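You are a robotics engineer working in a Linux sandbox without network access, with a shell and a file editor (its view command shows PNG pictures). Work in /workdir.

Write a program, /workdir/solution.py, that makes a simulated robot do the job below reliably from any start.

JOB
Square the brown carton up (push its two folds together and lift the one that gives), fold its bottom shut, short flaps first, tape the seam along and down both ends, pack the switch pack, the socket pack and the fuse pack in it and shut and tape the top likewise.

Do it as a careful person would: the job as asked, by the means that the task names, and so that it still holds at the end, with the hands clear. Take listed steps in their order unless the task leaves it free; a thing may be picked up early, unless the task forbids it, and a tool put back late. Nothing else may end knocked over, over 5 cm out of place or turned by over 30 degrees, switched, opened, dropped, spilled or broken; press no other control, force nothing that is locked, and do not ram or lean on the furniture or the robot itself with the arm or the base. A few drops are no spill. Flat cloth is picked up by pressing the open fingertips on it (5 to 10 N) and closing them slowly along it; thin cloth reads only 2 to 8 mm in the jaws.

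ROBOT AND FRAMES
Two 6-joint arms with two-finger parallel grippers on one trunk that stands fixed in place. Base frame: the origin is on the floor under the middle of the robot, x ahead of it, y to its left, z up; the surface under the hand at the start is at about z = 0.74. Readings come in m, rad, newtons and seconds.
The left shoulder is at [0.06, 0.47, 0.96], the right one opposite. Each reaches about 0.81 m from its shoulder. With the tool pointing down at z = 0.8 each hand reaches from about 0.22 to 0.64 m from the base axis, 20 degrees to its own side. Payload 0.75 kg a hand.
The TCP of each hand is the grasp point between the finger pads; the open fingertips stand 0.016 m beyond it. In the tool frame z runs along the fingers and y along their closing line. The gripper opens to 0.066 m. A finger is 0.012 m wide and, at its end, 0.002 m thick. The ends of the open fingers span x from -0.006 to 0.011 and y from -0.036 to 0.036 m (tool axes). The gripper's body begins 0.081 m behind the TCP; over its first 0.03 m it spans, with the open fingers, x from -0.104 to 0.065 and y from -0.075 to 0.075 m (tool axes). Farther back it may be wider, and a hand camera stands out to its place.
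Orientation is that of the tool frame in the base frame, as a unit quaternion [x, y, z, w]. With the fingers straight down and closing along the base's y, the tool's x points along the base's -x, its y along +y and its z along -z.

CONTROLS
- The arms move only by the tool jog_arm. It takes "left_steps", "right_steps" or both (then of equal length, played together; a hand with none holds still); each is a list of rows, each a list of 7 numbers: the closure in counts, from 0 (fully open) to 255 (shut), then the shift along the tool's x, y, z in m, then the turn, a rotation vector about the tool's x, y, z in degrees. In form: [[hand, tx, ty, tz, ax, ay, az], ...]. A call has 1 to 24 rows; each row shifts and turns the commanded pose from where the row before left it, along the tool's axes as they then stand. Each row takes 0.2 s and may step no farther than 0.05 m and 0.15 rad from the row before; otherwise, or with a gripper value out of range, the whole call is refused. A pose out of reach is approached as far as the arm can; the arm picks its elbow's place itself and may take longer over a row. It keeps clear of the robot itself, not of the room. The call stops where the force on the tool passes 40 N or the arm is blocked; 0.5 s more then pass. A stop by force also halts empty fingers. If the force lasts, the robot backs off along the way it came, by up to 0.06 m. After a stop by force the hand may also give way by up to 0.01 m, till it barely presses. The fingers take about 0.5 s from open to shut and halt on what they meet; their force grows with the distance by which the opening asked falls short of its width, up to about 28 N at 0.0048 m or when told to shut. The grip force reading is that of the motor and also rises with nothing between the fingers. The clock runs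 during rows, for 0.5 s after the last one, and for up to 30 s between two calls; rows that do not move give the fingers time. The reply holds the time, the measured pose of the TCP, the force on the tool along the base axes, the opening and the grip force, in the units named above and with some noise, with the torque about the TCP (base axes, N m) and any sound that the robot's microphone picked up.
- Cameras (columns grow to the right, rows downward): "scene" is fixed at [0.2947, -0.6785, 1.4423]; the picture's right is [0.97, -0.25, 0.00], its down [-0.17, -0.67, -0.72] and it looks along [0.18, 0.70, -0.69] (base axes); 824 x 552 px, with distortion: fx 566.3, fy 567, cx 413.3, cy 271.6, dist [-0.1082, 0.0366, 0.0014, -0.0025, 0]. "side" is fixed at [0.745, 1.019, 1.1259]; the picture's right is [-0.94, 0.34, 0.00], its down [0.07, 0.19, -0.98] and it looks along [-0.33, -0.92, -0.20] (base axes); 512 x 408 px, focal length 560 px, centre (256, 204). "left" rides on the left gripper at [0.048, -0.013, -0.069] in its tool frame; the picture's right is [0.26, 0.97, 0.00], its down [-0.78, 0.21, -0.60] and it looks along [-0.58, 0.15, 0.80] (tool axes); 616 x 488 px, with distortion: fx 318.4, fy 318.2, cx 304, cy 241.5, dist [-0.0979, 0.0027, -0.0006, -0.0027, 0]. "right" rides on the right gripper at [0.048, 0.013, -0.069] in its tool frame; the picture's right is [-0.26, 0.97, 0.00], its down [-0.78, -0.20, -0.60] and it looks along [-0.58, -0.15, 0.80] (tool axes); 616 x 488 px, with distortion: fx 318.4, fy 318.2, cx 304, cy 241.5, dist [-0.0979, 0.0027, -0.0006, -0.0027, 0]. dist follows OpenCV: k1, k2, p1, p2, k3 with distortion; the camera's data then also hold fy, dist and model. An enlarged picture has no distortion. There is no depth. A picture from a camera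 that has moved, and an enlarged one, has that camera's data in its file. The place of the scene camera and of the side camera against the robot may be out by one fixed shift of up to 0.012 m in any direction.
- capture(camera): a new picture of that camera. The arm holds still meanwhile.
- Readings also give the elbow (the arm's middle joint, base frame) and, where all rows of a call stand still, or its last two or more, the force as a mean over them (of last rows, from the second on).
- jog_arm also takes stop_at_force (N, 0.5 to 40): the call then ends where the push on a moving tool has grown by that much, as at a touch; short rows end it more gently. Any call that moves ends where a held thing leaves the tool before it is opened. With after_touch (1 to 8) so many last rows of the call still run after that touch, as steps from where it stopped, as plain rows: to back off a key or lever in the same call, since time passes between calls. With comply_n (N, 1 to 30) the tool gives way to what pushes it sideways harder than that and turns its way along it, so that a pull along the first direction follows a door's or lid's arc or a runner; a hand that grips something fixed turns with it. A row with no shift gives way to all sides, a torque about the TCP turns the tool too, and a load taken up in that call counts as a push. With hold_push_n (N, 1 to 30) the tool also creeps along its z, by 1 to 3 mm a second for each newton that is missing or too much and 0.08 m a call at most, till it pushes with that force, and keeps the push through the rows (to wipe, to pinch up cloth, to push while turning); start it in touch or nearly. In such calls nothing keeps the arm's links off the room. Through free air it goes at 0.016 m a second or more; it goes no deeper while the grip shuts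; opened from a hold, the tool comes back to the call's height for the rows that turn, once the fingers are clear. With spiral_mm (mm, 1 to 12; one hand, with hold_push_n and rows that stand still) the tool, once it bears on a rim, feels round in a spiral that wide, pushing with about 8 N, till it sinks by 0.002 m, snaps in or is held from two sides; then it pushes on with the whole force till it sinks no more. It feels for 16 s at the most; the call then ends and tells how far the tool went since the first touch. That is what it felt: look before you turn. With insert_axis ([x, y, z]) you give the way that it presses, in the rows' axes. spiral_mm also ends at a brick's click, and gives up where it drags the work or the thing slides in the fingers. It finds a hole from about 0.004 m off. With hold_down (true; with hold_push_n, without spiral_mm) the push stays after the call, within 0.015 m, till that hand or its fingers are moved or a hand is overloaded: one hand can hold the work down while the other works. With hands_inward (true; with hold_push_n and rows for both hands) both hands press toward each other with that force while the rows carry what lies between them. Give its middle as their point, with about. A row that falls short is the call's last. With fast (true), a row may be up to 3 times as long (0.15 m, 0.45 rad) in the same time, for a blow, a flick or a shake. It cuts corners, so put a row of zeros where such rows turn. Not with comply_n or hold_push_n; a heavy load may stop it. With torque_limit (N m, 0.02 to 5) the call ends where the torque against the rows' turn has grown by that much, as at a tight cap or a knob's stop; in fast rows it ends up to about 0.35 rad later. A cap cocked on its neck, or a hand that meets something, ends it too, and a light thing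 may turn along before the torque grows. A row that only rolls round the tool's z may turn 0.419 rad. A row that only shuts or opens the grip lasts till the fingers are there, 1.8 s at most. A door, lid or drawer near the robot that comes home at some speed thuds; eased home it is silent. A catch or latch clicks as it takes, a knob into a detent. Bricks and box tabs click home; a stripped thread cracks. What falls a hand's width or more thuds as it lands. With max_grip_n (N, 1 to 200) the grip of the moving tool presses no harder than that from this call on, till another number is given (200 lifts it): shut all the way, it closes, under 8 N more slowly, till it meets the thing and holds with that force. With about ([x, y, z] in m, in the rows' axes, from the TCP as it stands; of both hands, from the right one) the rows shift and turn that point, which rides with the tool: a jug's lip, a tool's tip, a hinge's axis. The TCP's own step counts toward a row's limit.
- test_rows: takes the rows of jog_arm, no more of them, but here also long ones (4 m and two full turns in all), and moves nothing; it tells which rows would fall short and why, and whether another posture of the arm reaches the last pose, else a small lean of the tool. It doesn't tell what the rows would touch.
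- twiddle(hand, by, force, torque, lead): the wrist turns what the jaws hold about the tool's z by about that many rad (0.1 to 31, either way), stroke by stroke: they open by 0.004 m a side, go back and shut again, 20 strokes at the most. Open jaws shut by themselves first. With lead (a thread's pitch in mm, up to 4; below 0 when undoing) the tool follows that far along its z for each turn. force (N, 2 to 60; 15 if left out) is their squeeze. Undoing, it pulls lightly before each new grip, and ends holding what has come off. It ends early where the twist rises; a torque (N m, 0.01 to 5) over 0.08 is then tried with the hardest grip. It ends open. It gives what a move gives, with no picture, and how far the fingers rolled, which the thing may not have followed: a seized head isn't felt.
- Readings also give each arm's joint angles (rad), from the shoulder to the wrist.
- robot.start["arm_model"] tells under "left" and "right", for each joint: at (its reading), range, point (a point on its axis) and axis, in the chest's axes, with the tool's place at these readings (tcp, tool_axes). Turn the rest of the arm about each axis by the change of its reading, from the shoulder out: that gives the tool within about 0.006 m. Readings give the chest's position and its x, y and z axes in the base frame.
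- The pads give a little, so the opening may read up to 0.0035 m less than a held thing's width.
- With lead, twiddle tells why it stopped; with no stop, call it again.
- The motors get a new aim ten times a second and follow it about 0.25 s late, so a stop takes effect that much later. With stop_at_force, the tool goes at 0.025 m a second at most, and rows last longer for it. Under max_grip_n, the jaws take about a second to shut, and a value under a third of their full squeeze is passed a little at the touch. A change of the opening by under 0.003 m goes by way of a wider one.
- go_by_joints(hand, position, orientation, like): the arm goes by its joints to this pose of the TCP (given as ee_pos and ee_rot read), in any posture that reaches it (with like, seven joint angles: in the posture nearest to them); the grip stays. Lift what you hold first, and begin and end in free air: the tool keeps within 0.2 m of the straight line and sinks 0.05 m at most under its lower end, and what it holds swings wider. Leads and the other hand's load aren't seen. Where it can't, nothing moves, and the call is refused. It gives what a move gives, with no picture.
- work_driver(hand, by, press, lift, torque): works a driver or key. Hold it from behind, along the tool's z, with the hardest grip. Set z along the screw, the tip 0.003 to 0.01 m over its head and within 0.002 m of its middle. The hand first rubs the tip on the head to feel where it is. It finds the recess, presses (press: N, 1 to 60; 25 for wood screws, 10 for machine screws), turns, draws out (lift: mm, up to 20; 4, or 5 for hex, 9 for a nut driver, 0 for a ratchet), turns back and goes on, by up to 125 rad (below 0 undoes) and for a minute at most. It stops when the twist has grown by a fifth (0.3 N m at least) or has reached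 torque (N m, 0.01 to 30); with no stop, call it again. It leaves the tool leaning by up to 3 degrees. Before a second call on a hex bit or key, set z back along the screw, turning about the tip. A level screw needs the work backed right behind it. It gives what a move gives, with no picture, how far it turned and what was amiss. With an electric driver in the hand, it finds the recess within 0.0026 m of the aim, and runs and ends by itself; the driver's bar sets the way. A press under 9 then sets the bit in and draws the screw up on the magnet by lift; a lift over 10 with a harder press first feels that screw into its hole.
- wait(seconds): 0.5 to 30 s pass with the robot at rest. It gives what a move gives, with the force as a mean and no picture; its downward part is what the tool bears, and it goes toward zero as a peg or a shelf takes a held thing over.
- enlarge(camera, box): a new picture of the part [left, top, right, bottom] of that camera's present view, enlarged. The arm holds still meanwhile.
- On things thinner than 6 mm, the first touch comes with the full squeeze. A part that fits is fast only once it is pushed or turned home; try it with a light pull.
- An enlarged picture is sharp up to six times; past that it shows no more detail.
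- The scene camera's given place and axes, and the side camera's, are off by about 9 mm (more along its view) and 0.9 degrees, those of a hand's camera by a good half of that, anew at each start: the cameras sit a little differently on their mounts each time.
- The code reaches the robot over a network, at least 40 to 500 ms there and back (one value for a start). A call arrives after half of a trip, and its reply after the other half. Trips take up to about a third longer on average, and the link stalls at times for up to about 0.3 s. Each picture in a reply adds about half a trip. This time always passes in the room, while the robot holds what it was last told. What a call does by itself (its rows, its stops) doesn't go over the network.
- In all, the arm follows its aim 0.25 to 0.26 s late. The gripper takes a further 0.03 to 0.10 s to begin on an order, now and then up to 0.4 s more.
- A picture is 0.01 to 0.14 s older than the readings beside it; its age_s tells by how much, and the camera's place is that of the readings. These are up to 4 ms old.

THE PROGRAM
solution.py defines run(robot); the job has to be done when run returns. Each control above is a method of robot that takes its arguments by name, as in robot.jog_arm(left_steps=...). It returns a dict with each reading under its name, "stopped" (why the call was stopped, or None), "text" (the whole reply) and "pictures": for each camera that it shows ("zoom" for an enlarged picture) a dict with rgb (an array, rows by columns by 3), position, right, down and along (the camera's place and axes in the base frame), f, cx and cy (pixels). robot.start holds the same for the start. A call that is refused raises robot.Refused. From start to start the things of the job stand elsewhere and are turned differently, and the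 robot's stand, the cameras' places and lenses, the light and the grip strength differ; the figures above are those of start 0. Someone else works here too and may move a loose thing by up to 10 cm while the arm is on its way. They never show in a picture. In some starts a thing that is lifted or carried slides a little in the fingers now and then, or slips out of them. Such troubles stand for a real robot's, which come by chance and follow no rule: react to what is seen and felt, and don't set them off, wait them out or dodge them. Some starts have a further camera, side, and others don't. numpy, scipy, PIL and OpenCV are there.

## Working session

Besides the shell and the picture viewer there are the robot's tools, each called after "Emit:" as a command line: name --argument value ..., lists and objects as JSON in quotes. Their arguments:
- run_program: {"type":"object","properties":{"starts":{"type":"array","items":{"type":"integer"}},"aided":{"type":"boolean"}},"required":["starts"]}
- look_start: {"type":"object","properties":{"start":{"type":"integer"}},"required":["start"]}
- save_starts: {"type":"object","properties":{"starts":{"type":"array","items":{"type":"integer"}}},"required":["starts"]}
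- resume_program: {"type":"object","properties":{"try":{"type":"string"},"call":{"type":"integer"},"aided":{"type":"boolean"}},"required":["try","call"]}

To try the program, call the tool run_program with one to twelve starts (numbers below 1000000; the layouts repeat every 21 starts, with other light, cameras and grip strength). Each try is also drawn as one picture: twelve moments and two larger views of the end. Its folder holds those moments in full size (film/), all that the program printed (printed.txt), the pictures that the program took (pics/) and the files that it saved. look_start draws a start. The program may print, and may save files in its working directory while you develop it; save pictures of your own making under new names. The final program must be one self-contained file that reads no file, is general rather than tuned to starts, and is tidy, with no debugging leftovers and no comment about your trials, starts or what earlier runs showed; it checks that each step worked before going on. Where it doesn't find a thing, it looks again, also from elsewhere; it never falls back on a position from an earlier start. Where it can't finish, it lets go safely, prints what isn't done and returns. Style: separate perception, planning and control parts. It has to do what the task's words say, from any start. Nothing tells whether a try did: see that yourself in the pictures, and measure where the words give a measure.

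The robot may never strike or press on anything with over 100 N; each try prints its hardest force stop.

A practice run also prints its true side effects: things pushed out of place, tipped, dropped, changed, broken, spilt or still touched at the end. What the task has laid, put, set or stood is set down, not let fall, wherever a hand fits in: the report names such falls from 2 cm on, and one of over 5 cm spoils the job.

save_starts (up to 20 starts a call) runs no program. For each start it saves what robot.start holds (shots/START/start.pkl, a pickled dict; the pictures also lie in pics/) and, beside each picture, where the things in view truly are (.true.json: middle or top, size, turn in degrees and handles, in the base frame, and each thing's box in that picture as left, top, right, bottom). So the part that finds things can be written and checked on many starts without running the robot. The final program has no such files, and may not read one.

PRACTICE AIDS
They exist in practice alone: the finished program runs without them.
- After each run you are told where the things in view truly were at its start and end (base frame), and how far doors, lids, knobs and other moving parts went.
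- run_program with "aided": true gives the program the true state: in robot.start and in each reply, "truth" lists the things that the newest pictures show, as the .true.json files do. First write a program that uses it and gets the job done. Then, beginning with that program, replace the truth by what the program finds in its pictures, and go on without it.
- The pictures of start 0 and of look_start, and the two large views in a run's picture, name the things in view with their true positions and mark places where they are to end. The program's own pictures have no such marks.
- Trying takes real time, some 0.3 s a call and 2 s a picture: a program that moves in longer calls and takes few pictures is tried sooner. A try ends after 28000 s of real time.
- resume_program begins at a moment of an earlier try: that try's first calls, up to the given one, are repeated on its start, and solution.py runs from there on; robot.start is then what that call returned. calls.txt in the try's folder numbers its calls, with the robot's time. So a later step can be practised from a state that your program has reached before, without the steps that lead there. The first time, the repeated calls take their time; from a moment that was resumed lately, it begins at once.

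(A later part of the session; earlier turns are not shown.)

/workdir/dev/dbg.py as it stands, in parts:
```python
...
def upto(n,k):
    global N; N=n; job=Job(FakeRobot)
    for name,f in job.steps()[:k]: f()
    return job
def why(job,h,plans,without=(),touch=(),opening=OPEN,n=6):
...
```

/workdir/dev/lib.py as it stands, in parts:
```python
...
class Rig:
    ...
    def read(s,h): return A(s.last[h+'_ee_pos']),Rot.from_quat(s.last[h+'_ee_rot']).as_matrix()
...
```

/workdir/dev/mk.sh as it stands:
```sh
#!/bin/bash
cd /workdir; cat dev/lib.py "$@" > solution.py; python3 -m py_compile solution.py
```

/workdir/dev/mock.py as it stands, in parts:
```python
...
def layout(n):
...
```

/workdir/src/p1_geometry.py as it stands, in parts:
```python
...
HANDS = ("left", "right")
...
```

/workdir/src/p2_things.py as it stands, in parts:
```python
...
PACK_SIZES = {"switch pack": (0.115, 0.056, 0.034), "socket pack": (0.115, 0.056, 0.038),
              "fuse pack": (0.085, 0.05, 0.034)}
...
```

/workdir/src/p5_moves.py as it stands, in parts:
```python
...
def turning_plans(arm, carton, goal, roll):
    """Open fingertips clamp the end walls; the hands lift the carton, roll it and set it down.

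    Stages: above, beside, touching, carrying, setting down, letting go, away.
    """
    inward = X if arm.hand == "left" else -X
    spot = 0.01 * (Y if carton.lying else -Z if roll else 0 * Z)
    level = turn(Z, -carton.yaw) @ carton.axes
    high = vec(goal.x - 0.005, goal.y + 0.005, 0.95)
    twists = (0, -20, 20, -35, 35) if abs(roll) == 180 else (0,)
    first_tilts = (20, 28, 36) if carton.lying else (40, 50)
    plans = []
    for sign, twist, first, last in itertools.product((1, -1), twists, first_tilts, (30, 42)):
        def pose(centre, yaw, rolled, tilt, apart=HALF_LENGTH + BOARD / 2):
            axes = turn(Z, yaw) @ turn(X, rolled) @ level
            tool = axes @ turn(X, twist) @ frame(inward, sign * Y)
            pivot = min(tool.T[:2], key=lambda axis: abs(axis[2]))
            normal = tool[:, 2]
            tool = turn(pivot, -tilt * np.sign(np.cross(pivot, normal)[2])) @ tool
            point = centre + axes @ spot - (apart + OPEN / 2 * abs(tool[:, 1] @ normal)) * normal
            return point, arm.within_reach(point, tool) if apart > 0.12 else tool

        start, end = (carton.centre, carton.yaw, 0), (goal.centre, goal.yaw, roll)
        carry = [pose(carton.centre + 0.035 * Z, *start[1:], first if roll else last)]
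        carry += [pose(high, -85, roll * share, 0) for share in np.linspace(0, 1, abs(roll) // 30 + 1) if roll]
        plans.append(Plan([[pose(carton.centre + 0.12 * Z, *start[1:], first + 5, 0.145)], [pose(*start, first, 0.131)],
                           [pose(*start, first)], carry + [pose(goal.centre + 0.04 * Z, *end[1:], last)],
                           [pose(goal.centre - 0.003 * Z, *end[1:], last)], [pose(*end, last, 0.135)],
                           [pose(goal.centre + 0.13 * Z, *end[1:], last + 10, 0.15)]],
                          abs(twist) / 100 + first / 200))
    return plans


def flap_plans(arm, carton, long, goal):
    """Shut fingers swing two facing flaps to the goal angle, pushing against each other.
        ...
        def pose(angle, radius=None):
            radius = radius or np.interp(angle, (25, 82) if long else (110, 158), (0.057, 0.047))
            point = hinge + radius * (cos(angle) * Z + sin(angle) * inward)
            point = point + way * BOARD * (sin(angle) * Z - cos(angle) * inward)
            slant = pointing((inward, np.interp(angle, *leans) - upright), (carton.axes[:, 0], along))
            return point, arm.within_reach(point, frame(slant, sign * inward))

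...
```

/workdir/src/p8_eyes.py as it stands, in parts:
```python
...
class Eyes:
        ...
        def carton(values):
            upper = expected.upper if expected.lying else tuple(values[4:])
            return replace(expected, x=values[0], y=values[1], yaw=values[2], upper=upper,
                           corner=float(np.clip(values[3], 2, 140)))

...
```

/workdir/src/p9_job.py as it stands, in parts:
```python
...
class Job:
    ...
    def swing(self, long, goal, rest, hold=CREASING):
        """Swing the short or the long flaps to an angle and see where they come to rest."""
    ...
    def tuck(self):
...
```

```bash
cd /workdir; cat src/p6_views.py src/p7_fitting.py
```

```text
# ======================================================================================
# Perception: pictures and calibration
# ======================================================================================

# Postures from which the hands' cameras see the whole table, with every joint at varied angles.
SURVEY = {"left": [[0.98, 0.21, 1.71, 0.06, 0.7, 0.44], [1.07, 0.31, 1.73, -0.96, 1.09, -0.72],
                   [0.69, 0.6, 0.96, 0.1, 1.83, 0.34], [0.73, 0.56, 0.76, 0.4, 1.69, 0.68],
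                   [0.18, 0.27, 1.29, 0.52, 1.68, -0.55], [-0.28, 0.15, 1.93, 1.02, 1.55, 0.06],
                   [-0.01, 0.01, 2.05, -2.33, -1.43, 2.46], [0.91, 0.62, 0.8, 2.78, -1.47, 1.74]],
          "right": [[0.78, 0.22, 1.46, 0.11, 1.36, 0.47], [1.09, 0.4, 1.48, -0.61, 1.69, 0.55],
                    [1.11, 0.19, 1.92, -0.84, 1.3, -0.51], [1.2, 0.31, 1.11, -0.61, 1.77, -2.16],
                    [1.05, 0.76, 0.88, -0.85, 1.96, -1.43], [0.41, 0.41, 0.94, -0.43, 1.99, -1.66],
                    [-0.04, 0.1, 1.55, 0.58, 1.58, -0.42], [-0.24, 0.05, 1.86, -2.14, -1.45, -2.33]]}
FINGER_OUTLINE = np.array([[x, y, z] for xs, ys, z in (((-0.003, 0.008), (0, 0.003), 0.016),
                                                       ((-0.047, 0.021), (0.012, 0.042), -0.056))
                           for x in xs for y in ys])
BALL = unit([point for point in itertools.product((-1, 0, 1), repeat=3) if any(point)])


def camera_pose(picture):
    return np.array(picture["position"]), np.column_stack([picture[key] for key in ("right", "down", "along")])


def given_mount(reading, hand):
    """The place of a hand's camera in the tool's frame, as the robot gives it."""
    position, axes = camera_pose(reading["pictures"][hand])
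    tool = Rotation.from_quat(reading[hand + "_ee_rot"]).as_matrix()
    return tool.T @ (position - reading[hand + "_ee_pos"]), from_rotvec(to_rotvec(tool.T @ axes))


class View:
    """A picture from a hand's camera, freed of distortion. `free` is false where it shows the robot."""

    def __init__(self, picture, hand, mount, arms, postures, openings):
        self.arms, self.hand, self.postures, self.openings = arms, hand, dict(postures), dict(openings)
        self.f, self.middle = picture["f"], vec(picture["cx"], picture["cy"])
        pinhole = np.array([[self.f, 0, self.middle[0]], [0, self.f, self.middle[1]], [0, 0, 1]])
        lens = pinhole + np.diag([0, picture.get("fy", self.f) - self.f, 0])
        self.rgb = cv2.undistort(np.ascontiguousarray(picture["rgb"][..., :3]), lens,
                                 np.array(picture.get("dist", [0.0] * 5)), None, pinhole)
        position, axes = camera_pose(picture)
        tool = from_rotvec(to_rotvec(axes)) @ mount[1].T
        fine = arms[hand].read_joints(position - tool @ mount[0], tool, postures[hand][4] < 0)
        if np.abs(fine - postures[hand]).max() < 0.015:
            self.postures[hand] = fine
        self.place()

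    def place(self):
        """Work out the camera's pose and the robot's outline from the arms' present calibration."""
        arm = self.arms[self.hand]
        point, tool = arm.pose(self.postures[self.hand], at=np.zeros(3))
        self.position, self.axes = point + tool @ arm.camera[0], tool @ arm.camera[1]
        hidden = np.zeros(self.rgb.shape[:2], np.uint8)
        for side in (1, -1):
            finger = (FINGER_OUTLINE + self.openings[self.hand] / 2 * Y) * vec(1, side, 1)
            self.paint(hidden, point + finger @ tool.T)
        partner = other(self.hand)
        centres, radii = self.arms[partner].spheres(self.postures[partner], self.openings[partner])
        first = FINGERS + len(BODY_SPHERES)
        for k, (centre, radius) in enumerate(zip(centres, radii + 0.012)):
            if not first <= k < first + len(self.arms[partner].held):
                self.paint(hidden, centre + radius * BALL)
        self.free = cv2.dilate(hidden, np.ones((11, 11), np.uint8)) == 0

    def paint(self, image, points, scale=1.0):
        """Fill in the outline of a convex body, in an image of that scale."""
        if ((points - self.position) @ self.axes[:, 2]).max() > 0.01:
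            pixels = (np.clip(self.project(points), -9999, 9999) + 0.5) * scale - 0.5
            cv2.fillConvexPoly(image, cv2.convexHull(np.round(16 * pixels).astype(np.int32)), 1, shift=4)

    def rays(self, pixels):
        flat = (pixels - self.middle) / self.f
        return np.concatenate([flat, np.ones_like(flat[..., :1])], -1) @ self.axes.T

    def project(self, points):
        """Pixels of points; those behind the camera land far outside the picture."""
        local = (points - self.position) @ self.axes
        return self.middle + self.f * local[..., :2] / np.maximum(local[..., 2:], 0.005)

    def sample(self, image, pixels):
        """An image's values at pixels (rows by columns by 2), 0 outside of it."""
        return cv2.remap(image, np.clip(pixels, -9, 9999).astype(np.float32), None, cv2.INTER_LINEAR)


def match_views(views):
    """Pairs of features: the indices of the two views, and the two rays in their cameras' axes."""
    sift, features, pairs = cv2.SIFT_create(1200, contrastThreshold=0.015), [], []
    for view in views:
        free = ndimage.binary_erosion(view.free, iterations=4).astype(np.uint8)
        keys, codes = sift.detectAndCompute(cv2.cvtColor(view.rgb, cv2.COLOR_RGB2GRAY), free)
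        if len(keys) < 20:
            features.append(None)
            continue
        flat = (np.array([key.pt for key in keys]) - 0.25 - view.middle) / view.f
        features.append((np.c_[flat, np.ones(len(flat))], np.sqrt(codes / codes.sum(1, keepdims=True))))
    for i, j in itertools.combinations([k for k, own in enumerate(features) if own is not None], 2):
        likeness = features[i][1] @ features[j][1].T
        best = likeness.argmax(1)
        rows = np.arange(len(best))
        nearest = likeness[rows, best]
        mutual = nearest >= likeness.max(0)[best]
        likeness[rows, best] = 0
        good = mutual & (1 - nearest < 0.6 * (1 - likeness.max(1)))
        if good.sum() < 12:
            continue
        a, b = features[i][0][good], features[j][0][best[good]]
        _, agree = cv2.findEssentialMat(a[:, :2], b[:, :2], np.eye(3), cv2.RANSAC, 0.99, 1.2 / views[i].f, 300)
        if agree is not None and np.count_nonzero(agree) >= 12:
            chosen = np.random.default_rng(0).permutation(np.flatnonzero(agree))[:60]
            pairs += [(i, j, a[k], b[k]) for k in chosen]
    if len(pairs) < 100:
        raise Failure("the pictures have too little in common to calibrate the arms")
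    return [np.array(column) for column in zip(*pairs)]


def softened(misses, scale, weights=1.0):
    """Residuals whose squares grow only slowly for misses beyond the scale."""
    return np.sign(misses) * scale * np.sqrt(weights * np.log1p((misses / scale) ** 2))


class Calibration:
    """Joint offsets, arm seats and camera mounts under which the rays of matched features meet."""

    SPREAD = np.tile(np.r_[[0.05] * 6, [0.005] * 3, [0.01] * 2, [0.004] * 3, [0.007] * 3], 2)

    def __init__(self, views, mounts):
        self.views, self.mounts = views, mounts
        self.first, self.second, *self.rays = match_views(views)
        self.values = np.zeros(len(self.SPREAD))
        for scale in (12, 3, 1):
            self.values = least_squares(self.residuals, self.values, x_scale=self.SPREAD, max_nfev=12,
                                        args=(scale,)).x
        self.adopt(self.values)

    def apply(self, values):
        for hand, own in zip(HANDS, values.reshape(2, -1)):
            arm, views = self.views[0].arms[hand], [view for view in self.views if view.hand == hand]
            arm.offsets, arm.seat = own[:6], (own[6:9], from_rotvec([*own[9:11], 0]))
            arm.camera = self.mounts[hand][0] + own[11:14], from_rotvec(own[14:]) @ self.mounts[hand][1]
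            poses = arm.pose(np.array([view.postures[hand] for view in views]), at=arm.camera[0])
            for view, position, tool in zip(views, *poses):
                view.position, view.axes = position, tool @ arm.camera[1]

    def adopt(self, values):
        self.values = values
        self.apply(values)
        for view in self.views:
            view.place()

    def ray_pairs(self):
        positions, axes = (np.array(own) for own in zip(*((view.position, view.axes) for view in self.views)))
        a, b = (np.einsum("nij,nj->ni", axes[index], rays) for index, rays in zip((self.first, self.second), self.rays))
        return positions[self.first], positions[self.second] - positions[self.first], a, b

    def misses(self):
        """By how many pixels the rays of each pair miss each other."""
        _, base, a, b = self.ray_pairs()
        across_a, across_b = np.cross(base, a), np.cross(base, b)
        return self.views[0].f * (across_a * b).sum(1) / np.sqrt((across_a ** 2 + across_b ** 2).sum(1))

    def residuals(self, values, scale=1.0):
        self.apply(values)
        return np.r_[softened(self.misses(), scale, 0.5), 2 * values / self.SPREAD]

    def points(self):
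        """Where the rays meet."""
        origin, base, a, b = self.ray_pairs()
        normal = np.cross(a, b)
        depth = (np.cross(base, b) * normal).sum(1) / np.maximum((normal ** 2).sum(1), 1e-9)
        sound = (np.abs(self.misses()) < 1) & (depth > 0.1) & (np.linalg.norm(normal, axis=1) > 0.15)
        return (origin + depth[:, None] * a)[sound]


# ======================================================================================
# Perception: fitting models to pictures
# ======================================================================================

def tones(rgb):
    """Logarithms of red over green, blue over green, and brightness."""
    red, green, blue = np.moveaxis(np.log(np.asarray(rgb, np.float32) + 6), -1, 0)
    return np.stack([red - green, blue - green, np.maximum(red, green)], -1)


def between(values, low, high, soft):
    return np.clip(np.minimum(values - low, high - values) / soft + 0.5, 0, 1)


# Ranges of the three tones, counted from those of the flat carton.
PLAIN_CARD = vec(0.22, -0.33, 5.15)
COLOURS = {"card": ((-0.16, 0.16), (-0.2, 0.14), (-0.5, 0.6)),
           "carton": ((-0.09, 0.13), (-0.2, 0.09), (-1.5, 0.45)),
           "table": ((-0.14, 0.12), (0.08, 0.33), (-1.9, -0.25)),
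           "switch pack": ((-2, -0.42), (-4, -0.1), (-1.3, 1.5)),
           "socket pack": ((-0.6, -0.2), (0.12, 0.6), (-2.6, -0.25)),
           "fuse pack": ((0.14, 0.9), (-3, -0.17), (-1.1, 1.5)),
           "red": ((0.32, 3), (-0.22, 0.6), (-1.8, 1.5)),
           "gun": ((0.12, 3), (-3, 0.6), (-1.8, 1.5))}


def colour_map(view, colour, card):
    """How well each pixel has the colour, from 0 to 1. `card` holds each camera's tones of the carton."""
    values = tones(cv2.GaussianBlur(view.rgb, (0, 0), 1.0)) - card[view.hand]
    return np.prod([between(values[..., k], *COLOURS[colour][k], soft)
                    for k, soft in enumerate((0.05, 0.05, 0.2))], axis=0).astype(np.float32)


class Plane:
    """A level grid over the table, on which the views can be laid."""

    def __init__(self, height, step=0.004, low=(0.1, -0.68), high=(0.86, 0.42)):
        self.step = step
        xs, ys = np.arange(low[0], high[0], step), np.arange(low[1], high[1], step)
        self.points = np.stack([*np.meshgrid(xs, ys), np.full((len(ys), len(xs)), height)], -1)

    def mean(self, views, images):
        """The images' mean at each point, and the weight of the views behind it."""
        total = weight = 0
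        for view, image in zip(views, images):
            pixels = view.project(self.points)
            seen = view.sample(view.free.astype(np.float32), pixels) * unit(view.position - self.points)[..., 2] ** 2
            total, weight = total + seen * view.sample(image, pixels), weight + seen
        return (total / np.maximum(weight, 1e-3)).astype(np.float32), weight

    def best_match(self, values, boxes, yaws, rim=0.012):
        """Where the boxes' footprint has high values inside and low ones round it: score, x, y, yaw."""
        size = math.ceil((max(np.linalg.norm(box.corners()[:, :2], axis=1).max() for box in boxes) + rim) / self.step)
        patch = np.dstack([*np.meshgrid(*[np.arange(-size, size + 1) * self.step] * 2), np.zeros((2 * size + 1,) * 2)])
        best = (-1.0, 0, 0, 0)
        for yaw in yaws:
            gap = np.min([box.distance(patch @ turn(Z, yaw) + box.centre[2] * Z) for box in boxes], axis=0)
            inside, around = gap < 0, (gap > 0) & (gap < rim)
            score = cv2.filter2D(values, -1, inside / inside.sum() - 0.8 * around / around.sum(),
                                 borderType=cv2.BORDER_CONSTANT)
            at = np.unravel_index(score.argmax(), score.shape)
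            best = max(best, (float(score[at]), *self.points[at][:2], yaw))
        return best


def fit_outline(make, starts, steps, views, maps, others, scale=0.3):
    """Search for the values whose solids, `make(values)`, best cover the colour in the views.

    Returns them with the share of their outline's area that has the colour.
    """
    evidence, known = [], []
    nearest = [min(np.linalg.norm(box.centre - view.position) for box in make(starts[0])) for view in views]
    for view, colour, depth in zip(views, maps, nearest):
        covered = (~view.free).astype(np.uint8)
        for box in others:
            if np.linalg.norm(box.centre - view.position) < depth + 0.03:
                view.paint(covered, box.corners())
        known.append(cv2.resize(1 - covered.astype(np.float32), None, fx=scale, fy=scale, interpolation=cv2.INTER_AREA))
        evidence.append(cv2.resize(colour - 0.45, None, fx=scale, fy=scale, interpolation=cv2.INTER_AREA) * known[-1])

    def cover(values, images):
        bodies, total = [box.corners() for box in make(values)], 0.0
        for view, image in zip(views, images):
            mask = np.zeros(image.shape, np.uint8)
            for body in bodies:
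                view.paint(mask, body, scale)
            total += float((image * mask).sum())
        return total

    def climb(values, score, factor):
        for _ in range(12):
            before = score
            for step in np.diag(steps * factor):
                for sign in (1, -1):
                    while (trial := cover(values + sign * step, evidence)) > score + 0.5:
                        values, score = values + sign * step, trial
            if score == before:
                break
        return score, values

    climbed = [climb(values, cover(values, evidence), 4) for values in map(np.array, starts)]
    score, values = max(climbed, key=lambda result: result[0])
    for factor in (2, 1, 0.5):
        score, values = climb(values, score, factor)
    area = cover(values, known)
    return values, (score / area + 0.45 if area > 25 else 0.0)


def match_edges(view, solids, others, points, directions, reach):
    """For edge points that the view shows: their index, normal, found place along it, and weight."""
    index = np.flatnonzero(~np.any([box.hides(points, view.position) for box in solids + others], axis=0))
    pixels = view.project(points[index])
    tangent = view.project(points[index] + 0.001 * directions[index]) - pixels
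    length = np.linalg.norm(tangent, axis=1)
    tangent = tangent / np.maximum(length, 1e-6)[:, None]
    normal = tangent[:, ::-1] * vec(-1, 1)
    offsets = np.arange(-reach - 1, reach + 1.1, 0.5)
    lines = pixels[:, None] + offsets[:, None] * normal[:, None]
    if not len(index):
        return index, normal, np.zeros(0), np.zeros(0), np.zeros(0, bool)
    body = np.zeros((2 * view.free.shape[0], 2 * view.free.shape[1]), np.uint8)
    for box in solids:
        view.paint(body, box.corners(), 2.0)
    within = view.sample(body, 2 * lines + 0.5) > 0
    middle = len(offsets) // 2
    outline = within[:, middle - 2] != within[:, middle + 2]
    usable = (view.sample(view.free.astype(np.uint8), lines).all(1) & (length > 0.25)
              & (outline | within.all(1)))
    smooth = np.sqrt(cv2.GaussianBlur(view.rgb.astype(np.float32), (0, 0), 0.7) + 4)
    profile = sum(view.sample(smooth, lines + along * tangent[:, None]) for along in (-2, 0, 2)) / 3
    change = np.linalg.norm(profile[:, 2:] - profile[:, :-2], axis=-1)
    peaks = (change[:, 1:-1] >= change[:, :-2]) & (change[:, 1:-1] >= change[:, 2:])
    liking = peaks * np.sqrt(change[:, 1:-1]) * np.exp(-0.5 * (offsets[2:-2] / reach) ** 2)
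    best, rows = liking.argmax(1) + 1, np.arange(len(index))
    before, peak, after = (change[rows, best + k] for k in (-1, 0, 1))
    found = offsets[best + 1] + 0.25 * np.clip((after - before) / np.maximum(2 * peak - before - after, 1e-6), -1, 1)
    weight = peaks.any(1) * np.clip((peak - 0.12) / 0.5, 0, 1) * np.where(outline, 1, 0.6)
    return [column[usable] for column in (index, normal, (pixels * normal).sum(1) + found, weight, outline)]


def fit_edges(make, values, spread, views, others, reaches=(6, 4, 2.5), spacing=0.008, further=None):
    """Refine values so that the edges of `make(values)` lie on edges in the views.

    Returns them with the share of the outline that does. `further(values)` gives more residuals.
    """
    start = np.array(values, float)
    samples = [box.edges(spacing) for box in make(start)]

    def edge_points(solids):
        return np.vstack([box.centre + (own * box.half) @ box.axes.T for box, (own, _) in zip(solids, samples)])

    for reach in reaches:
        solids = make(values)
        directions = np.vstack([own @ box.axes.T for box, (_, own) in zip(solids, samples)])
        matches = [match_edges(view, solids, others, edge_points(solids), directions, reach) for view in views]
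        weight, outline = (np.concatenate([match[k] for match in matches]) for k in (3, 4))

        def misses(trial):
            points = edge_points(make(trial))
            return np.concatenate([(view.project(points[index]) * normal).sum(1) - found
                                   for view, (index, normal, found, _, _) in zip(views, matches)])

        def residuals(trial):
            return np.r_[softened(misses(trial), reach / 3, weight), (trial - start) / spread,
                         further(trial) if further else ()]

        values = least_squares(residuals, values, x_scale=spread, max_nfev=6).x
    agree = (np.abs(misses(values)) < 1.5) & (weight > 0.15) & outline
    return values, agree.sum() / max(outline.sum(), 15)
```

```bash
cd /workdir; cat src/p8_eyes.py; cat src/mk.sh dev/mock.py dev/dbg.py dev/off.py
```

```text
# ======================================================================================
# Perception: finding the things
# ======================================================================================

# Before the survey, everything low over the table or far out on it counts as taken.
UNSEEN = [block("unseen", (0.2, -0.8, 0.7), (1, 0.6, 0.86)), block("unseen", (0.66, -0.8, 0.7), (1, 0.6, 1.2))]


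def leaflet_box(points):
    """The space that the slanted leaflet at the back of the table takes, from points seen on it."""
    points = points[(points[:, 2] > 0.79) & (points[:, 2] < 1.1) & (points[:, 0] > 0.55) & (np.abs(points[:, 1]) < 0.5)]
    if len(points) < 60:
        return block("leaflet", (0.7, -0.45, TABLE), (1, 0.4, 1.05))
    on = np.ones(len(points), bool)
    for tolerance in (0.08, 0.03, 0.012, 0.006):
        middle = np.median(points[on], axis=0)
        normal = np.linalg.svd(points[on] - middle, full_matrices=False)[2][2]
        on = np.abs((points - middle) @ normal) < tolerance
    axes = frame(normal * np.sign(normal[0]), Z)
    across = np.percentile((points[on] - middle) @ axes[:, 0], (0.5, 99.5)) + (-0.03, 0.03)
    foot = (TABLE - middle[2]) / axes[2, 1]
    return block("leaflet", (across[0], foot, -0.003), (across[1], foot + 0.33, 0.1)).placed(middle, axes)


class Eyes:
    """Takes pictures with the hands' cameras and keeps the scene up to date from them."""

    def __init__(self, control, mover, scene):
        self.control, self.mover, self.planner, self.scene = control, mover, mover.planner, scene
        self.mounts = {hand: given_mount(control.reading, hand) for hand in HANDS}
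        self.card = {hand: PLAIN_CARD for hand in HANDS}
        for hand in HANDS:
            control.arms[hand].camera = self.mounts[hand]

    def take(self, hand):
        control = self.control
        return View(control.capture(hand), hand, self.mounts[hand], control.arms,
                    {own: control.measured(own) for own in HANDS}, control.opening)

    def maps(self, views, colour):
        return [colour_map(view, colour, self.card) for view in views]

    def spot(self, views, colour, height, boxes, yaws, plane=None):
        """The best place for a footprint of that colour at that height: score, x, y, yaw."""
        plane = plane or Plane(height)
        return plane.best_match(plane.mean(views, self.maps(views, colour))[0], boxes, yaws)

    def survey(self):
        """Look the table over, calibrate the arms by it and find everything."""
        self.scene.fixtures, views = UNSEEN, []
        for attempt in range(3):
            for hand in HANDS:
                self.mover.park(other(hand))
                for posture in SURVEY[hand]:
                    varied = np.array(posture) + attempt * vec(0.06, -0.04, 0, 0, -0.08, 0.25)
                    if self.mover.try_reach(hand, varied, hold=2):
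                        views.append(self.take(hand))
            if self.study(views[-24:]):
                return
        raise Failure("not all of the things were found on the table")

    def study(self, views):
        calibration = Calibration(views, self.mounts)
        found = [self.spot(views, "card", 0.75, [block("", (-0.185, -0.125, -1), (0.185, 0.125, 1))],
                           range(-140, -39, 4), Plane(0.75, 0.006))]
        self.learn_card(views, Carton(*found[0][1:]))
        found += [self.spot(views, name, TABLE + size[2], Pack(name, 0, 0, 0, size).boxes(), range(0, 180, 6))
                  for name, size in PACK_SIZES.items()]
        found.append(self.spot(views, "red", TABLE + 0.049, [GUN_PARTS[0], GUN_PARTS[2]], range(-180, 180, 4)))
        if min(score for score, *_ in found) < 0.3 or np.median(np.abs(calibration.misses())) > 1:
            return False
        count = len(calibration.values)

        def make(values):
            calibration.apply(values[:count])
            carton, *packs, gun = values[count:].reshape(-1, 3)
            self.scene.carton, self.scene.gun = Carton(*carton), Gun(*gun)
            self.scene.packs = {name: Pack(name, *place, size) for (name, size), place in zip(PACK_SIZES.items(), packs)}
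            return self.scene.boxes(without=("unseen", "platform", "leaflet", "beyond"))

        values, support = fit_edges(make, np.r_[calibration.values, np.array(found)[:, 1:].ravel()],
                                    np.r_[Calibration.SPREAD, [0.02, 0.02, 5] * len(found)], views, [],
                                    reaches=(10, 6, 4, 2.5), spacing=0.012,
                                    further=lambda trial: calibration.residuals(trial[:count]))
        make(values)
        calibration.adopt(values[:count])
        self.scene.table = self.table_outline(views)
        right_edge = self.scene.table[:, 1].min()
        self.scene.fixtures = [leaflet_box(calibration.points()),
                               block("beyond", (0.6, -1.2, TABLE), (1.2, right_edge - 0.03, 1.1))]
        return support > 0.5

    def learn_card(self, views, carton):
        """Colours are judged against that of the carton, as each camera sees it."""
        points = np.array([[carton.at(along, carton.rise, height) for along in np.linspace(-0.14, 0.14, 15)]
                           for height in np.linspace(-0.1, 0.1, 11)])
        for hand in HANDS:
            seen = np.vstack([view.sample(view.rgb, view.project(points))[
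                view.sample(view.free.astype(np.uint8), view.project(points)) > 0]
                for view in views if view.hand == hand])
            if len(seen) > 30:
                self.card[hand] = np.median(tones(seen), axis=0)

    def table_outline(self, views):
        """A convex polygon round the things that is known to be table top."""
        plane = Plane(TABLE)
        wood = plane.mean(views, self.maps(views, "table"))[0] > 0.5
        things = [*self.scene.packs.values(), self.scene.gun]
        gaps = np.min([box.distance(plane.points) for thing in things for box in thing.boxes()], axis=0)
        labels, _ = ndimage.label(ndimage.binary_opening(wood, iterations=3))
        near = np.unique(labels[(gaps < 0.04) & (labels > 0)])
        inside = np.isin(labels, near) | (gaps < 0.002)
        return cv2.convexHull(plane.points[inside][:, :2].astype(np.float32))[:, 0]

    def look(self, hands, target, distance, slope, earlier=()):
        """New views of the target, one from each of the hands, from other places than the earlier ones."""
        used = [view.position for view in earlier]
        for hand in hands:
            self.control.opening[hand] = OPEN
        for hand in sorted(hands, key=lambda own: np.linalg.norm(self.control.aimed(own)[0] - target)):
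            for posture in self.planner.viewpoints(hand, target, distance, slope, used)[:60:20]:
                if self.mover.try_reach(hand, posture, hold=2):
                    arm = self.control.arms[hand]
                    used.append(arm.pose(posture, at=arm.camera[0])[0])
                    break
        return [self.take(hand) for hand in hands]

    def fit(self, make, starts, steps, spread, views, colour, without):
        """The values under which `make(values)` agrees with the views, and how well it does, from 0 to 1."""
        others = self.scene.boxes(without=(*without, "leaflet", "beyond"))
        values, cover = fit_outline(make, starts, steps, views, self.maps(views, colour), others)
        values, support = fit_edges(make, values, spread, views, others)
        return values, min(cover, support)

    def find_carton(self, expected, likely=(), hands=HANDS, views=()):
        """Measure the carton's place, corner and upper flaps. It may also be as one of the `likely` ones."""
        count = 4 if expected.lying else 8

        def carton(values):
            upper = expected.upper if expected.lying else tuple(values[4:])
            return replace(expected, x=values[0], y=values[1], yaw=values[2], upper=upper,
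                           corner=float(np.clip(values[3], 2, 140)))

        self.scene.carton, views = expected, list(views)
        for attempt in range(3):
            while len(views) < 2 * (attempt + 1):
                views += self.look(hands, expected.centre + 0.03 * Z, 0.37 + 0.03 * attempt, 50, views)
            starts = [vec(own.x, own.y, own.yaw, own.corner, *own.upper)[:count] for own in (expected, *likely)]
            if attempt:
                starts += [starts[0] + np.r_[0.07 * heading(way)[:2], [0] * (count - 2)] for way in range(0, 360, 60)]
            values, quality = self.fit(lambda trial: carton(trial).boxes(), starts,
                                       vec(0.003, 0.003, 1.5, 2, 4, 4, 4, 4)[:count],
                                       vec(0.01, 0.01, 4, 5, 10, 10, 10, 10)[:count], views, "carton", ("carton",))
            if quality > 0.5:
                self.scene.carton = carton(values)
                return self.scene.carton
        raise Failure("the carton is not seen as it should be")

    def find_lying(self, expected, colour, without, hand, distance):
        """Measure where a pack or the gun lies, from afar as well if it is not at its place."""
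        def thing(values):
            return replace(expected, x=values[0], y=values[1], yaw=values[2])

        views, guess = [], expected
        for attempt in range(5):
            views += self.look([hand], guess.centre, distance + 0.12 * (attempt % 2), 65, views)
            own = [box.placed(-Z * expected.centre[2], np.eye(3)) for box in thing((0, 0, 0)).boxes()]
            height = max(box.corners()[:, 2].max() for box in expected.boxes()) - 0.003
            score, *place = self.spot(views, colour, height, own[:3:2], range(-180, 180, 6))
            starts = [vec(guess.x, guess.y, guess.yaw), vec(*place)]
            values, quality = self.fit(lambda trial: thing(trial).boxes(), starts, vec(0.002, 0.002, 1.5),
                                       vec(0.01, 0.01, 4), views, colour, without)
            if quality > 0.5:
                return thing(values)
            guess = thing(place) if score > 0.25 else expected
        raise Failure(f"the {without[0]} is not found")

    def find_pack(self, expected, hand="left"):
        self.scene.packs[expected.name] = expected
        self.scene.packs[expected.name] = self.find_lying(expected, expected.name, (expected.name,), hand, 0.24)
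        return self.scene.packs[expected.name]

    def find_gun(self):
        self.scene.gun = self.find_lying(self.scene.gun, "gun", ("gun",), "right", 0.3)
        return self.scene.gun

    def find_held(self, hand, grip, boxes, colour, views):
        """Measure how a thing sits in a hand, from the other hand's views. None if they do not show it."""
        point, tool = self.control.pose(hand)

        def seated(values):
            axes = grip.axes @ from_rotvec(np.radians(values[3:]))
            return Grip(grip.point + grip.axes @ values[:3], axes)

        def make(values):
            pose = seated(values).carried(point, tool)
            return [box.placed(*pose) for box in boxes]

        spread = vec(0.006, 0.003, 0.006, 2, 5, 2)
        values, quality = self.fit(make, [np.zeros(6)], spread / 3, spread, views, colour, ())
        return seated(values) if quality > 0.45 else None
#!/bin/sh
# mk.sh [dev files...]: build solution.py from the parts, with optional development files appended
cd /workdir && cat src/p[1-9]_*.py "$@" > solution.py && python3 -m py_compile solution.py
# dry run of the planning on a layout, with a perfect robot and perfect eyes
exec(open('/workdir/dev/off.py').read())
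import json,traceback
class FakeRobot:
    class Refused(Exception): pass
    start={}
def layout(n):
    T={}
    for f in glob.glob(f'/workdir/shots/{n}/pics/*.true.json'):
        for x in json.load(open(f))['things']: T[x['name']]=x
    c=T['brown carton']; cc=np.array(c['centre'])+.075*heading(c['yaw'])
    packs={k:Pack(k,*T[k]['centre'][:2],T[k]['yaw'],s) for k,s in PACK_SIZES.items()}
    rng=np.random.default_rng(n); C=Carton(cc[0],cc[1],c['yaw'])
    if 'red tape gun' in T and 'handles' in T['red tape gun']: g=T['red tape gun']; G=Gun(*g['handles'][0][:2],g['yaw'])
    else:
        while True:
            G=Gun(rng.uniform(.33,.5),rng.uniform(-.52,-.33),rng.uniform(-12,20))
            if gap(laid(outline(C.ground().half),vec(C.x,C.y,C.yaw)),G.boxes())>.02: break
    left=max(p.boxes()[0].corners()[:,1].max() for p in packs.values()); left=max(left+.015,.18)
    far=max(p.boxes()[0].corners()[:,0].max() for p in packs.values())+.03
    return C,G,packs,np.array([[.21,left],[.21,left-.8],[far,left-.8],[far,left]]),far
LOG=[]
class MControl(Control):
    def __init__(s,robot):
        s.robot=robot; s.arms={h:Arm(h) for h in HANDS}; s.sounds=[]; s.opening={h:OPEN for h in HANDS}; s.adrift=set(); s.calls=0; s.nrows=0; s.w={}
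        s.aim={'left':vec(.881,.166,1.454,0,1.545,.878),'right':vec(1.052,.244,1.229,0,1.688,1.045)}; s.worst=1
    def measured(s,h): return s.aim[h]
    def take_over(s,h): pass
    def settle(s,h): pass
    def wait(s,t): s.nrows+=5*t
    def width(s,h): return .022 if h=='right' else .053
    def play(s,paths,hold=0,**o):
        n=max(len(p) for p in paths.values())+hold; s.calls+=-(-n//24); s.nrows+=n+3
        for h,p in paths.items():
            p=np.array(p)
            if len(p)>2 and (np.abs(np.diff(p,axis=0)).max(1)==0).sum()>0 and len(paths)==1: print('   !! held still',h,[f.name for f in traceback.extract_stack()[-5:-1]])
            s.aim[h]=p[-1]
        s.sounds+=['rip','snap'] if len(s.arms['right'].held) else []
class MEyes(Eyes):
    def __init__(s,control,mover,scene):
        s.control,s.mover,s.planner,s.scene=control,mover,mover.planner,scene; s.pics=0
        s.mounts=pickle.load(open('/workdir/runs/057_start19/survey.pkl','rb'))[1]
        for h in HANDS: control.arms[h].camera=s.mounts[h]
    def survey(s):
        S=s.scene; S.carton,S.gun,S.packs,S.table,far=layout(N); S.fixtures=[block('leaflet',(max(far,.68),-.3,TABLE),(1,.1,1.05))]
        for h in HANDS: s.control.aim[h]=np.array(SURVEY[h][-1])
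        s.mover.park('left')
    def take(s,h):
        s.pics+=1; a=s.control.arms[h]; v=type('V',(),{})(); v.position=a.pose(s.control.aim[h],at=a.camera[0])[0]; return v
    def spot(s,*a): return (1,0,0,0)
    def fit(s,make,starts,*a): return starts[0],1
if __name__=='__main__':
    Control,Eyes=MControl,MEyes
    def spy(cls,name,show):
        f=getattr(cls,name)
        def g(s,*a,**k):
            r=f(s,*a,**k); t=show(s,r,*a)
            if t: print('   ',t)
            return r
        setattr(cls,name,g)
    V='-v' in sys.argv
    spy(Job,'slide',lambda s,r,h,p:'slide %s %s -> %s op %.3f'%(h,p.stages[1][0][0],p.stages[2][0][0],p.label))
    spy(Planner,'pair',lambda s,r,*a:(V or min(p.room for p in r.values())<0 or min(joint_margin(p.path).min() for p in r.values())<.06) and ' '.join('%s room %.3f margin %.2f cost %.2f'%(h[0],p.room,joint_margin(p.path).min(),p.cost) for h,p in r.items())+' '+sys._getframe(3).f_code.co_name)
    spy(Mover,'try_reach',lambda s,r,h,*a:not r and 'no way '+h+' '+sys._getframe(2).f_code.co_name+' '+sys._getframe(3).f_code.co_name)
    spy(Job,'begin_alone',lambda s,r,h,p,*a:(V or p.room<0 or joint_margin(p.path).min()<.04) and '%s room %.3f margin %.2f %s'%(h[0],p.room,joint_margin(p.path).min(),sys._getframe(2).f_code.co_name))
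    for N in [int(a) for a in sys.argv[1:] if a.isdigit()]:
        job=Job(FakeRobot); t0=time.time(); print('== layout',N)
        try:
            for name,f in job.steps():
                t=time.time(); f()
                if V: print(name,'%.0fs'%(time.time()-t),job.control.calls,job.eyes.pics)
            job.withdraw(); print('ok %.0fs calls %d pics %d robot %.0fs'%(time.time()-t0,job.control.calls,job.eyes.pics,job.control.nrows/5))
        except Failure as e: print('FAILED',name,e,[f.name for f in traceback.extract_tb(e.__traceback__)])
__name__='x'
exec(open('/workdir/dev/mock.py').read())
Control,Eyes=MControl,MEyes
def upto(n,k):
    global N; N=n; job=Job(FakeRobot)
    for name,f in job.steps()[:k]: f()
    return job
def why(job,h,plans,without=(),touch=(),opening=OPEN,n=6):
    arm=job.arms[h]; out=[]; boxes=job.scene.boxes(without)
    for i,p in enumerate(plans):
        P,T=interpolate([x for s in p.stages for x in s])
        for fl in (False,True):
            q=arm.joints(P,T,fl); m=joint_margin(q); k=m.argmin(); jump=np.nanmax(np.abs(np.diff(q,axis=0)),initial=0)
            g=[(job.planner.clearance(h,q,[b] if b else [],opening,touch).min(),b.name if b else 'table') for b in [None]+boxes]; g=min(g,key=lambda x:x[0])
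            kk=job.planner.clearance(h,q,boxes,opening,touch).argmin()
            out.append((min(m.min(),.6-jump),i,fl,k,len(q),q[k],g,kk))
    out.sort(key=lambda o:-o[0])
    for o in out[:n]: print(h,'m %.2f'%o[0],o[1:5],o[5],'gap %.3f'%o[6][0],o[6][1],o[7])
import glob,pickle,sys,time
exec(compile(''.join(open(f).read() for f in sorted(glob.glob('/workdir/src/p[1-9]_*.py'))),'prog','exec'))
np.set_printoptions(precision=3,suppress=True,linewidth=200)
def survey(run):
    raw,mounts,truth=pickle.load(open(f'/workdir/runs/{run}/survey.pkl','rb'))
    arms={h:Arm(h) for h in HANDS}
    for h in HANDS: arms[h].camera=mounts[h]
    views=[]
    for p,h,q,o in raw:
        p['rgb']=cv2.imdecode(p['rgb'],1); views.append(View(p,h,mounts[h],arms,q,o))
    return views,mounts,truth
def calibrated(run):
    import os
    views,mounts,truth=survey(run); f=f'/workdir/runs/{run}/cal2.pkl'; arms=views[0].arms
    if os.path.exists(f):
        pts,miss,c=pickle.load(open(f,'rb'))
        for h in HANDS: arms[h].offsets,arms[h].camera=c[h]
        for v in views: v.place()
    else:
        pts,miss=calibrate(views,mounts); pickle.dump((pts,miss,{h:(arms[h].offsets,arms[h].camera) for h in HANDS}),open(f,'wb'))
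    return views,pts,miss,truth
def sheet(ims,cols,w,name='a'):
    ims=[cv2.resize(i,(w,int(i.shape[0]*w/i.shape[1])),interpolation=cv2.INTER_AREA) for i in ims]
    ims=[i if i.ndim==3 else np.dstack([i]*3) for i in ims]
    ims+=[ims[0]*0]*(-len(ims)%cols)
    cv2.imwrite(f'/workdir/v/{name}.png',np.vstack([np.hstack(ims[i:i+cols]) for i in range(0,len(ims),cols)])[...,::-1])
```

```bash
cd /workdir; python3 - <<'E'
import re
p='src/p5_moves.py'; s=open(p).read()
s=s.replace("""    twists = (0, -20, 20, -35, 35) if abs(roll) == 180 else (0,)
    first_tilts = (20, 28, 36) if carton.lying else (40, 50)
    plans = []
    for sign, twist, first, last in itertools.product((1, -1), twists, first_tilts, (30, 42)):""",
"""    twists, bearing = ((0, -15, 15, -30, 30), -70) if abs(roll) == 180 else ((0,), -85)
    first_tilts = (20, 28, 36) if carton.lying else (40, 50)
    plans = []
    for sign, twist, first, last in itertools.product((1, -1), twists, first_tilts, (30, 42, 52, 62)):""")
s=s.replace("pose(high, -85, roll * share, 0)","pose(high, bearing, roll * share, 0)")
s=s.replace("abs(twist) / 100 + first / 200))","abs(twist) / 100 + (first + last) / 200))")
open(p,'w').write(s)
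E
cat dev/lay2.py | head -30; OMP_NUM_THREADS=1 python3 dev/mock.py 4 -v
```

```text
import json,glob,numpy as np,cv2
exec(open('/workdir/dev/lib.py').read())
tiles=[]
for s in range(20):
    T={}
    for f in glob.glob(f'/workdir/shots/{s}/pics/*.true.json'):
        t=json.load(open(f))
        for x in (t['things'] if isinstance(t,dict) else t): T[x['name']]=x
    o=f"{s:2d} "
    im=np.full((330,250,3),255,'u1')
    px=lambda p:(int((p[0]-.05)*320),int((.42-p[1])*320))
    def rect(c,yaw,a,b,col):
        R=rz(yaw)[:2,:2]; cv2.polylines(im,[np.array([px(A(c[:2])+R@A(i*a/2,j*b/2)) for i,j in((1,1),(1,-1),(-1,-1),(-1,1))])],True,col,1)
    c=T['brown carton']; u=rz(c['yaw'])@A(1,0,0); cc=A(c['centre'])+.075*u; rect(cc,c['yaw'],.37,.25,(60,100,150))
    o+=f"C({cc[0]:.2f},{cc[1]:.2f},{c['yaw']:.0f}) "
    for n,col,sz in(('switch pack',(0,200,0),(.115,.056)),('socket pack',(60,60,60),(.115,.056)),('fuse pack',(0,130,255),(.085,.05)),('red tape gun',(0,0,255),(.307,.125))):
        if n not in T: o+=n+' ? '; continue
        p=A(T[n]['centre']); y=T[n].get('yaw',0); rect(p,y,*sz,col)
        d=[np.linalg.norm((p-shoulder(h))[:2]) for h in H]; h=H[int(np.argmin(d))]; b=np.degrees(np.arctan2(*(p-shoulder(h))[[1,0]]))
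        o+=f"{n[:3]}({p[0]:.2f},{p[1]:.2f}) {h[0]}{min(d):.2f} a{abs((y-b+90)%180-90):.0f} | "
    for h in H: cv2.circle(im,px(shoulder(h)),int(.58*320),(200,200,200),1)
    rect((.38,-.10),-42,.227,.157,(255,0,0))
    cv2.putText(im,str(s),(3,15),0,.5,(0,0,0)); cv2.line(im,px((.17,.5)),px((.17,-.7)),(150,150,150)); tiles.append(im); print(o)
cv2.imwrite('/workdir/v/a.png',np.vstack([np.hstack(tiles[i:i+7]+[tiles[0]*0]*(7-len(tiles[i:i+7]))) for i in(0,7,14)]))
== layout 4
look the table over 0s 2 0
    l room 0.033 margin 0.60 slide
    slide left [0.312 0.188 0.774] -> [0.252 0.173 0.774] op 0.066
    l room 0.018 margin 0.17 cost 0.00 r room 0.013 margin 0.49 cost 0.00 push_folds
square the carton up 3s 28 3
    l room 0.029 margin 0.37 cost 0.25 r room 0.034 margin 0.24 cost 0.31 carry
stand the carton bottom up 1s 42 5
    l room -0.005 margin 0.37 cost 0.00 r room -0.005 margin 0.30 cost 0.00 swing
    l room 0.032 margin 0.46 cost 0.00 r room 0.054 margin 0.16 cost 0.00 swing
fold the bottom shut 1s 73 9
    r room 0.015 margin 0.14 take_gun
    r room 0.073 margin 0.46 lay_tape
    r room 0.015 margin 0.14 lay_back
tape the bottom 2s 128 14
    l room 0.005 margin 0.27 cost 0.81 r room 0.036 margin 0.24 cost 0.46 carry
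    l room 0.009 margin 0.24 cost 0.81 r room 0.038 margin 0.25 cost 0.46 carry
stand the carton on its bottom 3s 143 16
    l room 0.057 margin 0.45 cost 0.00 r room 0.028 margin 0.33 cost 0.00 swing
    l room 0.066 margin 0.40 cost 0.00 r room 0.121 margin 0.40 cost 0.00 swing
open the top flaps wide 1s 174 20
    l room 0.005 margin 0.18 put_in
    l room 0.002 margin 0.14 put_in
pack the switch pack 3s 191 24
    l room 0.023 margin 0.48 put_in
    l room 0.003 margin 0.20 put_in
pack the socket pack 2s 207 28
    l room 0.052 margin 0.09 put_in
    l room 0.004 margin 0.34 put_in
pack the fuse pack 2s 221 32
    l room 0.039 margin 0.30 cost 0.00 r room 0.030 margin 0.18 cost 0.00 swing
    l room 0.030 margin 0.43 cost 0.00 r room 0.015 margin 0.25 cost 0.20 tuck
FAILED fold the top shut the hands cannot both reach their places ['<module>', 'fold_top', 'swing', 'both', 'g', 'pair']
```

```bash
cd /workdir; cat > /tmp/l.py <<'E'
__name__='x'
exec(open('/workdir/dev/mock.py').read())
for n in range(20):
    C,G,P,T,far=layout(n)
    print(n,'C %.3f %.3f %4.0f'%(C.x,C.y,C.yaw),'G %.2f %.2f %4.0f'%(G.x,G.y,G.yaw),' '.join('%s %.2f %.2f %4.0f'%(k[:2],p.x,p.y,p.yaw) for k,p in P.items()))
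E
python3 /tmp/l.py
```

```text
0 C 0.288 -0.120  -81 G 0.44 -0.47  -11 sw 0.32 0.16   91 so 0.47 0.13  -50 fu 0.56 -0.04   97
1 C 0.339 -0.194  -64 G 0.37 -0.49    8 sw 0.35 0.12   29 so 0.49 0.09   74 fu 0.59 0.02 -109
2 C 0.478 -0.229  -66 G 0.45 -0.50   -9 sw 0.46 0.16 -152 so 0.64 0.16  -32 fu 0.53 0.04   87
3 C 0.453 -0.090  -81 G 0.34 -0.39   -2 sw 0.39 0.20  -23 so 0.61 0.17  -26 fu 0.63 -0.07  108
4 C 0.426 -0.113  -73 G 0.49 -0.42   19 sw 0.31 0.19  -50 so 0.48 0.18   89 fu 0.60 0.17   28
5 C 0.375 -0.105  -90 G 0.47 -0.37    4 sw 0.32 0.21  -83 so 0.47 0.21  126 fu 0.60 0.09   81
6 C 0.455 -0.044 -111 G 0.42 -0.45   -0 sw 0.36 0.25  145 so 0.51 0.23   -3 fu 0.68 0.21  -39
7 C 0.388 -0.137  -77 G 0.37 -0.46   16 sw 0.32 0.23   -6 so 0.50 0.20  -76 fu 0.67 0.23   73
8 C 0.392 -0.120  -90 G 0.46 -0.35    1 sw 0.33 0.15 -132 so 0.50 0.17  172 fu 0.58 0.07  143
9 C 0.417 -0.226  -84 G 0.46 -0.48  -10 sw 0.35 0.06   62 so 0.50 0.07  126 fu 0.61 -0.13   96
10 C 0.396 -0.234 -107 G 0.49 -0.48   15 sw 0.31 0.08  -93 so 0.42 0.08   76 fu 0.54 0.10 -155
11 C 0.405 -0.101 -110 G 0.44 -0.36   -8 sw 0.41 0.17  -99 so 0.68 0.20    5 fu 0.66 0.09 -177
12 C 0.345 -0.036  -90 G 0.42 -0.37    5 sw 0.26 0.23  121 so 0.49 0.26 -150 fu 0.58 0.07  154
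13 C 0.336 -0.166  -74 G 0.48 -0.36   14 sw 0.38 0.13   96 so 0.52 0.13 -124 fu 0.59 -0.11  -54
14 C 0.427 -0.168  -86 G 0.42 -0.48    9 sw 0.36 0.11  -40 so 0.51 0.14  134 fu 0.65 0.11  -80
15 C 0.377 -0.226  -87 G 0.41 -0.51   12 sw 0.34 0.05 -156 so 0.60 0.04   21 fu 0.46 0.09 -103
16 C 0.314 -0.208  -85 G 0.36 -0.51   16 sw 0.24 0.07  128 so 0.39 0.08  -18 fu 0.60 -0.17   92
17 C 0.371 -0.082  -79 G 0.33 -0.34    2 sw 0.31 0.21  -65 so 0.50 0.27  165 fu 0.56 0.08 -102
18 C 0.421 -0.093  -75 G 0.40 -0.38   -3 sw 0.40 0.19   82 so 0.66 0.20   28 fu 0.54 0.17  -80
19 C 0.367 -0.164  -87 G 0.46 -0.42   -2 sw 0.45 0.16 -175 so 0.61 0.13  118 fu 0.63 -0.10   72
```

```bash
cd /workdir; cat > /tmp/d.py <<'E'
exec(open('/workdir/dev/dbg.py').read())
job=upto(4,10)
job.swing(False,104,60); job.tuck()
c=job.scene.carton; print(c)
for h in HANDS: why(job,h,flap_plans(job.arms[h],c,True,94),['carton upper flap 2','carton upper flap 3'],('carton',*PACK_SIZES),0)
E
OMP_NUM_THREADS=1 python3 /tmp/d.py
```

```text
Carton(x=np.float64(0.38), y=np.float64(-0.09), yaw=np.float64(-42.0), lying=False, corner=90.0, upper=(np.float64(86.0), np.float64(86.0), np.float64(-32.0), np.float64(35.0)), lower=(np.float64(90.0), np.float64(90.0), np.float64(90.0), np.float64(90.0)))
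left m 0.48 (4, False, np.int64(13), 22) [ 0.909  0.746  1.24   0.502  0.64  -0.255] gap 0.042 carton upper flap 0 13
left m 0.29 (3, False, np.int64(13), 22) [0.991 0.686 1.379 0.121 0.39  0.09 ] gap 0.032 carton upper flap 0 13
left m 0.29 (5, False, np.int64(7), 22) [ 0.872  0.884  0.789  0.392  1.181 -0.012] gap 0.059 carton upper flap 0 13
left m 0.24 (2, True, np.int64(0), 22) [ 0.896  0.717  0.846 -2.816 -1.164  0.068] gap 0.066 carton upper flap 0 13
left m 0.06 (1, True, np.int64(0), 22) [ 0.956  0.605  1.064 -2.99  -0.921  0.102] gap 0.050 carton wall 3 13
left m 0.00 (0, False, np.int64(13), 22) [ 0.993  0.681  1.398  0.123  0.376 -3.052] gap 0.045 carton upper flap 0 13
right m -0.26 (0, False, np.int64(13), 22) [ 0.882  0.248  2.179 -1.04   0.033  2.644] gap 0.062 carton wall 2 13
right m -0.26 (0, True, np.int64(13), 22) [ 0.882  0.248  2.179  2.102 -0.033 -0.497] gap 0.062 carton wall 2 13
right m -0.30 (1, True, np.int64(13), 22) [ 0.894  0.248  2.179  2.016 -0.04   2.739] gap 0.054 carton upper flap 1 13
right m -0.30 (1, False, np.int64(13), 22) [ 0.894  0.248  2.179 -1.126  0.04  -0.402] gap 0.054 carton upper flap 1 13
```

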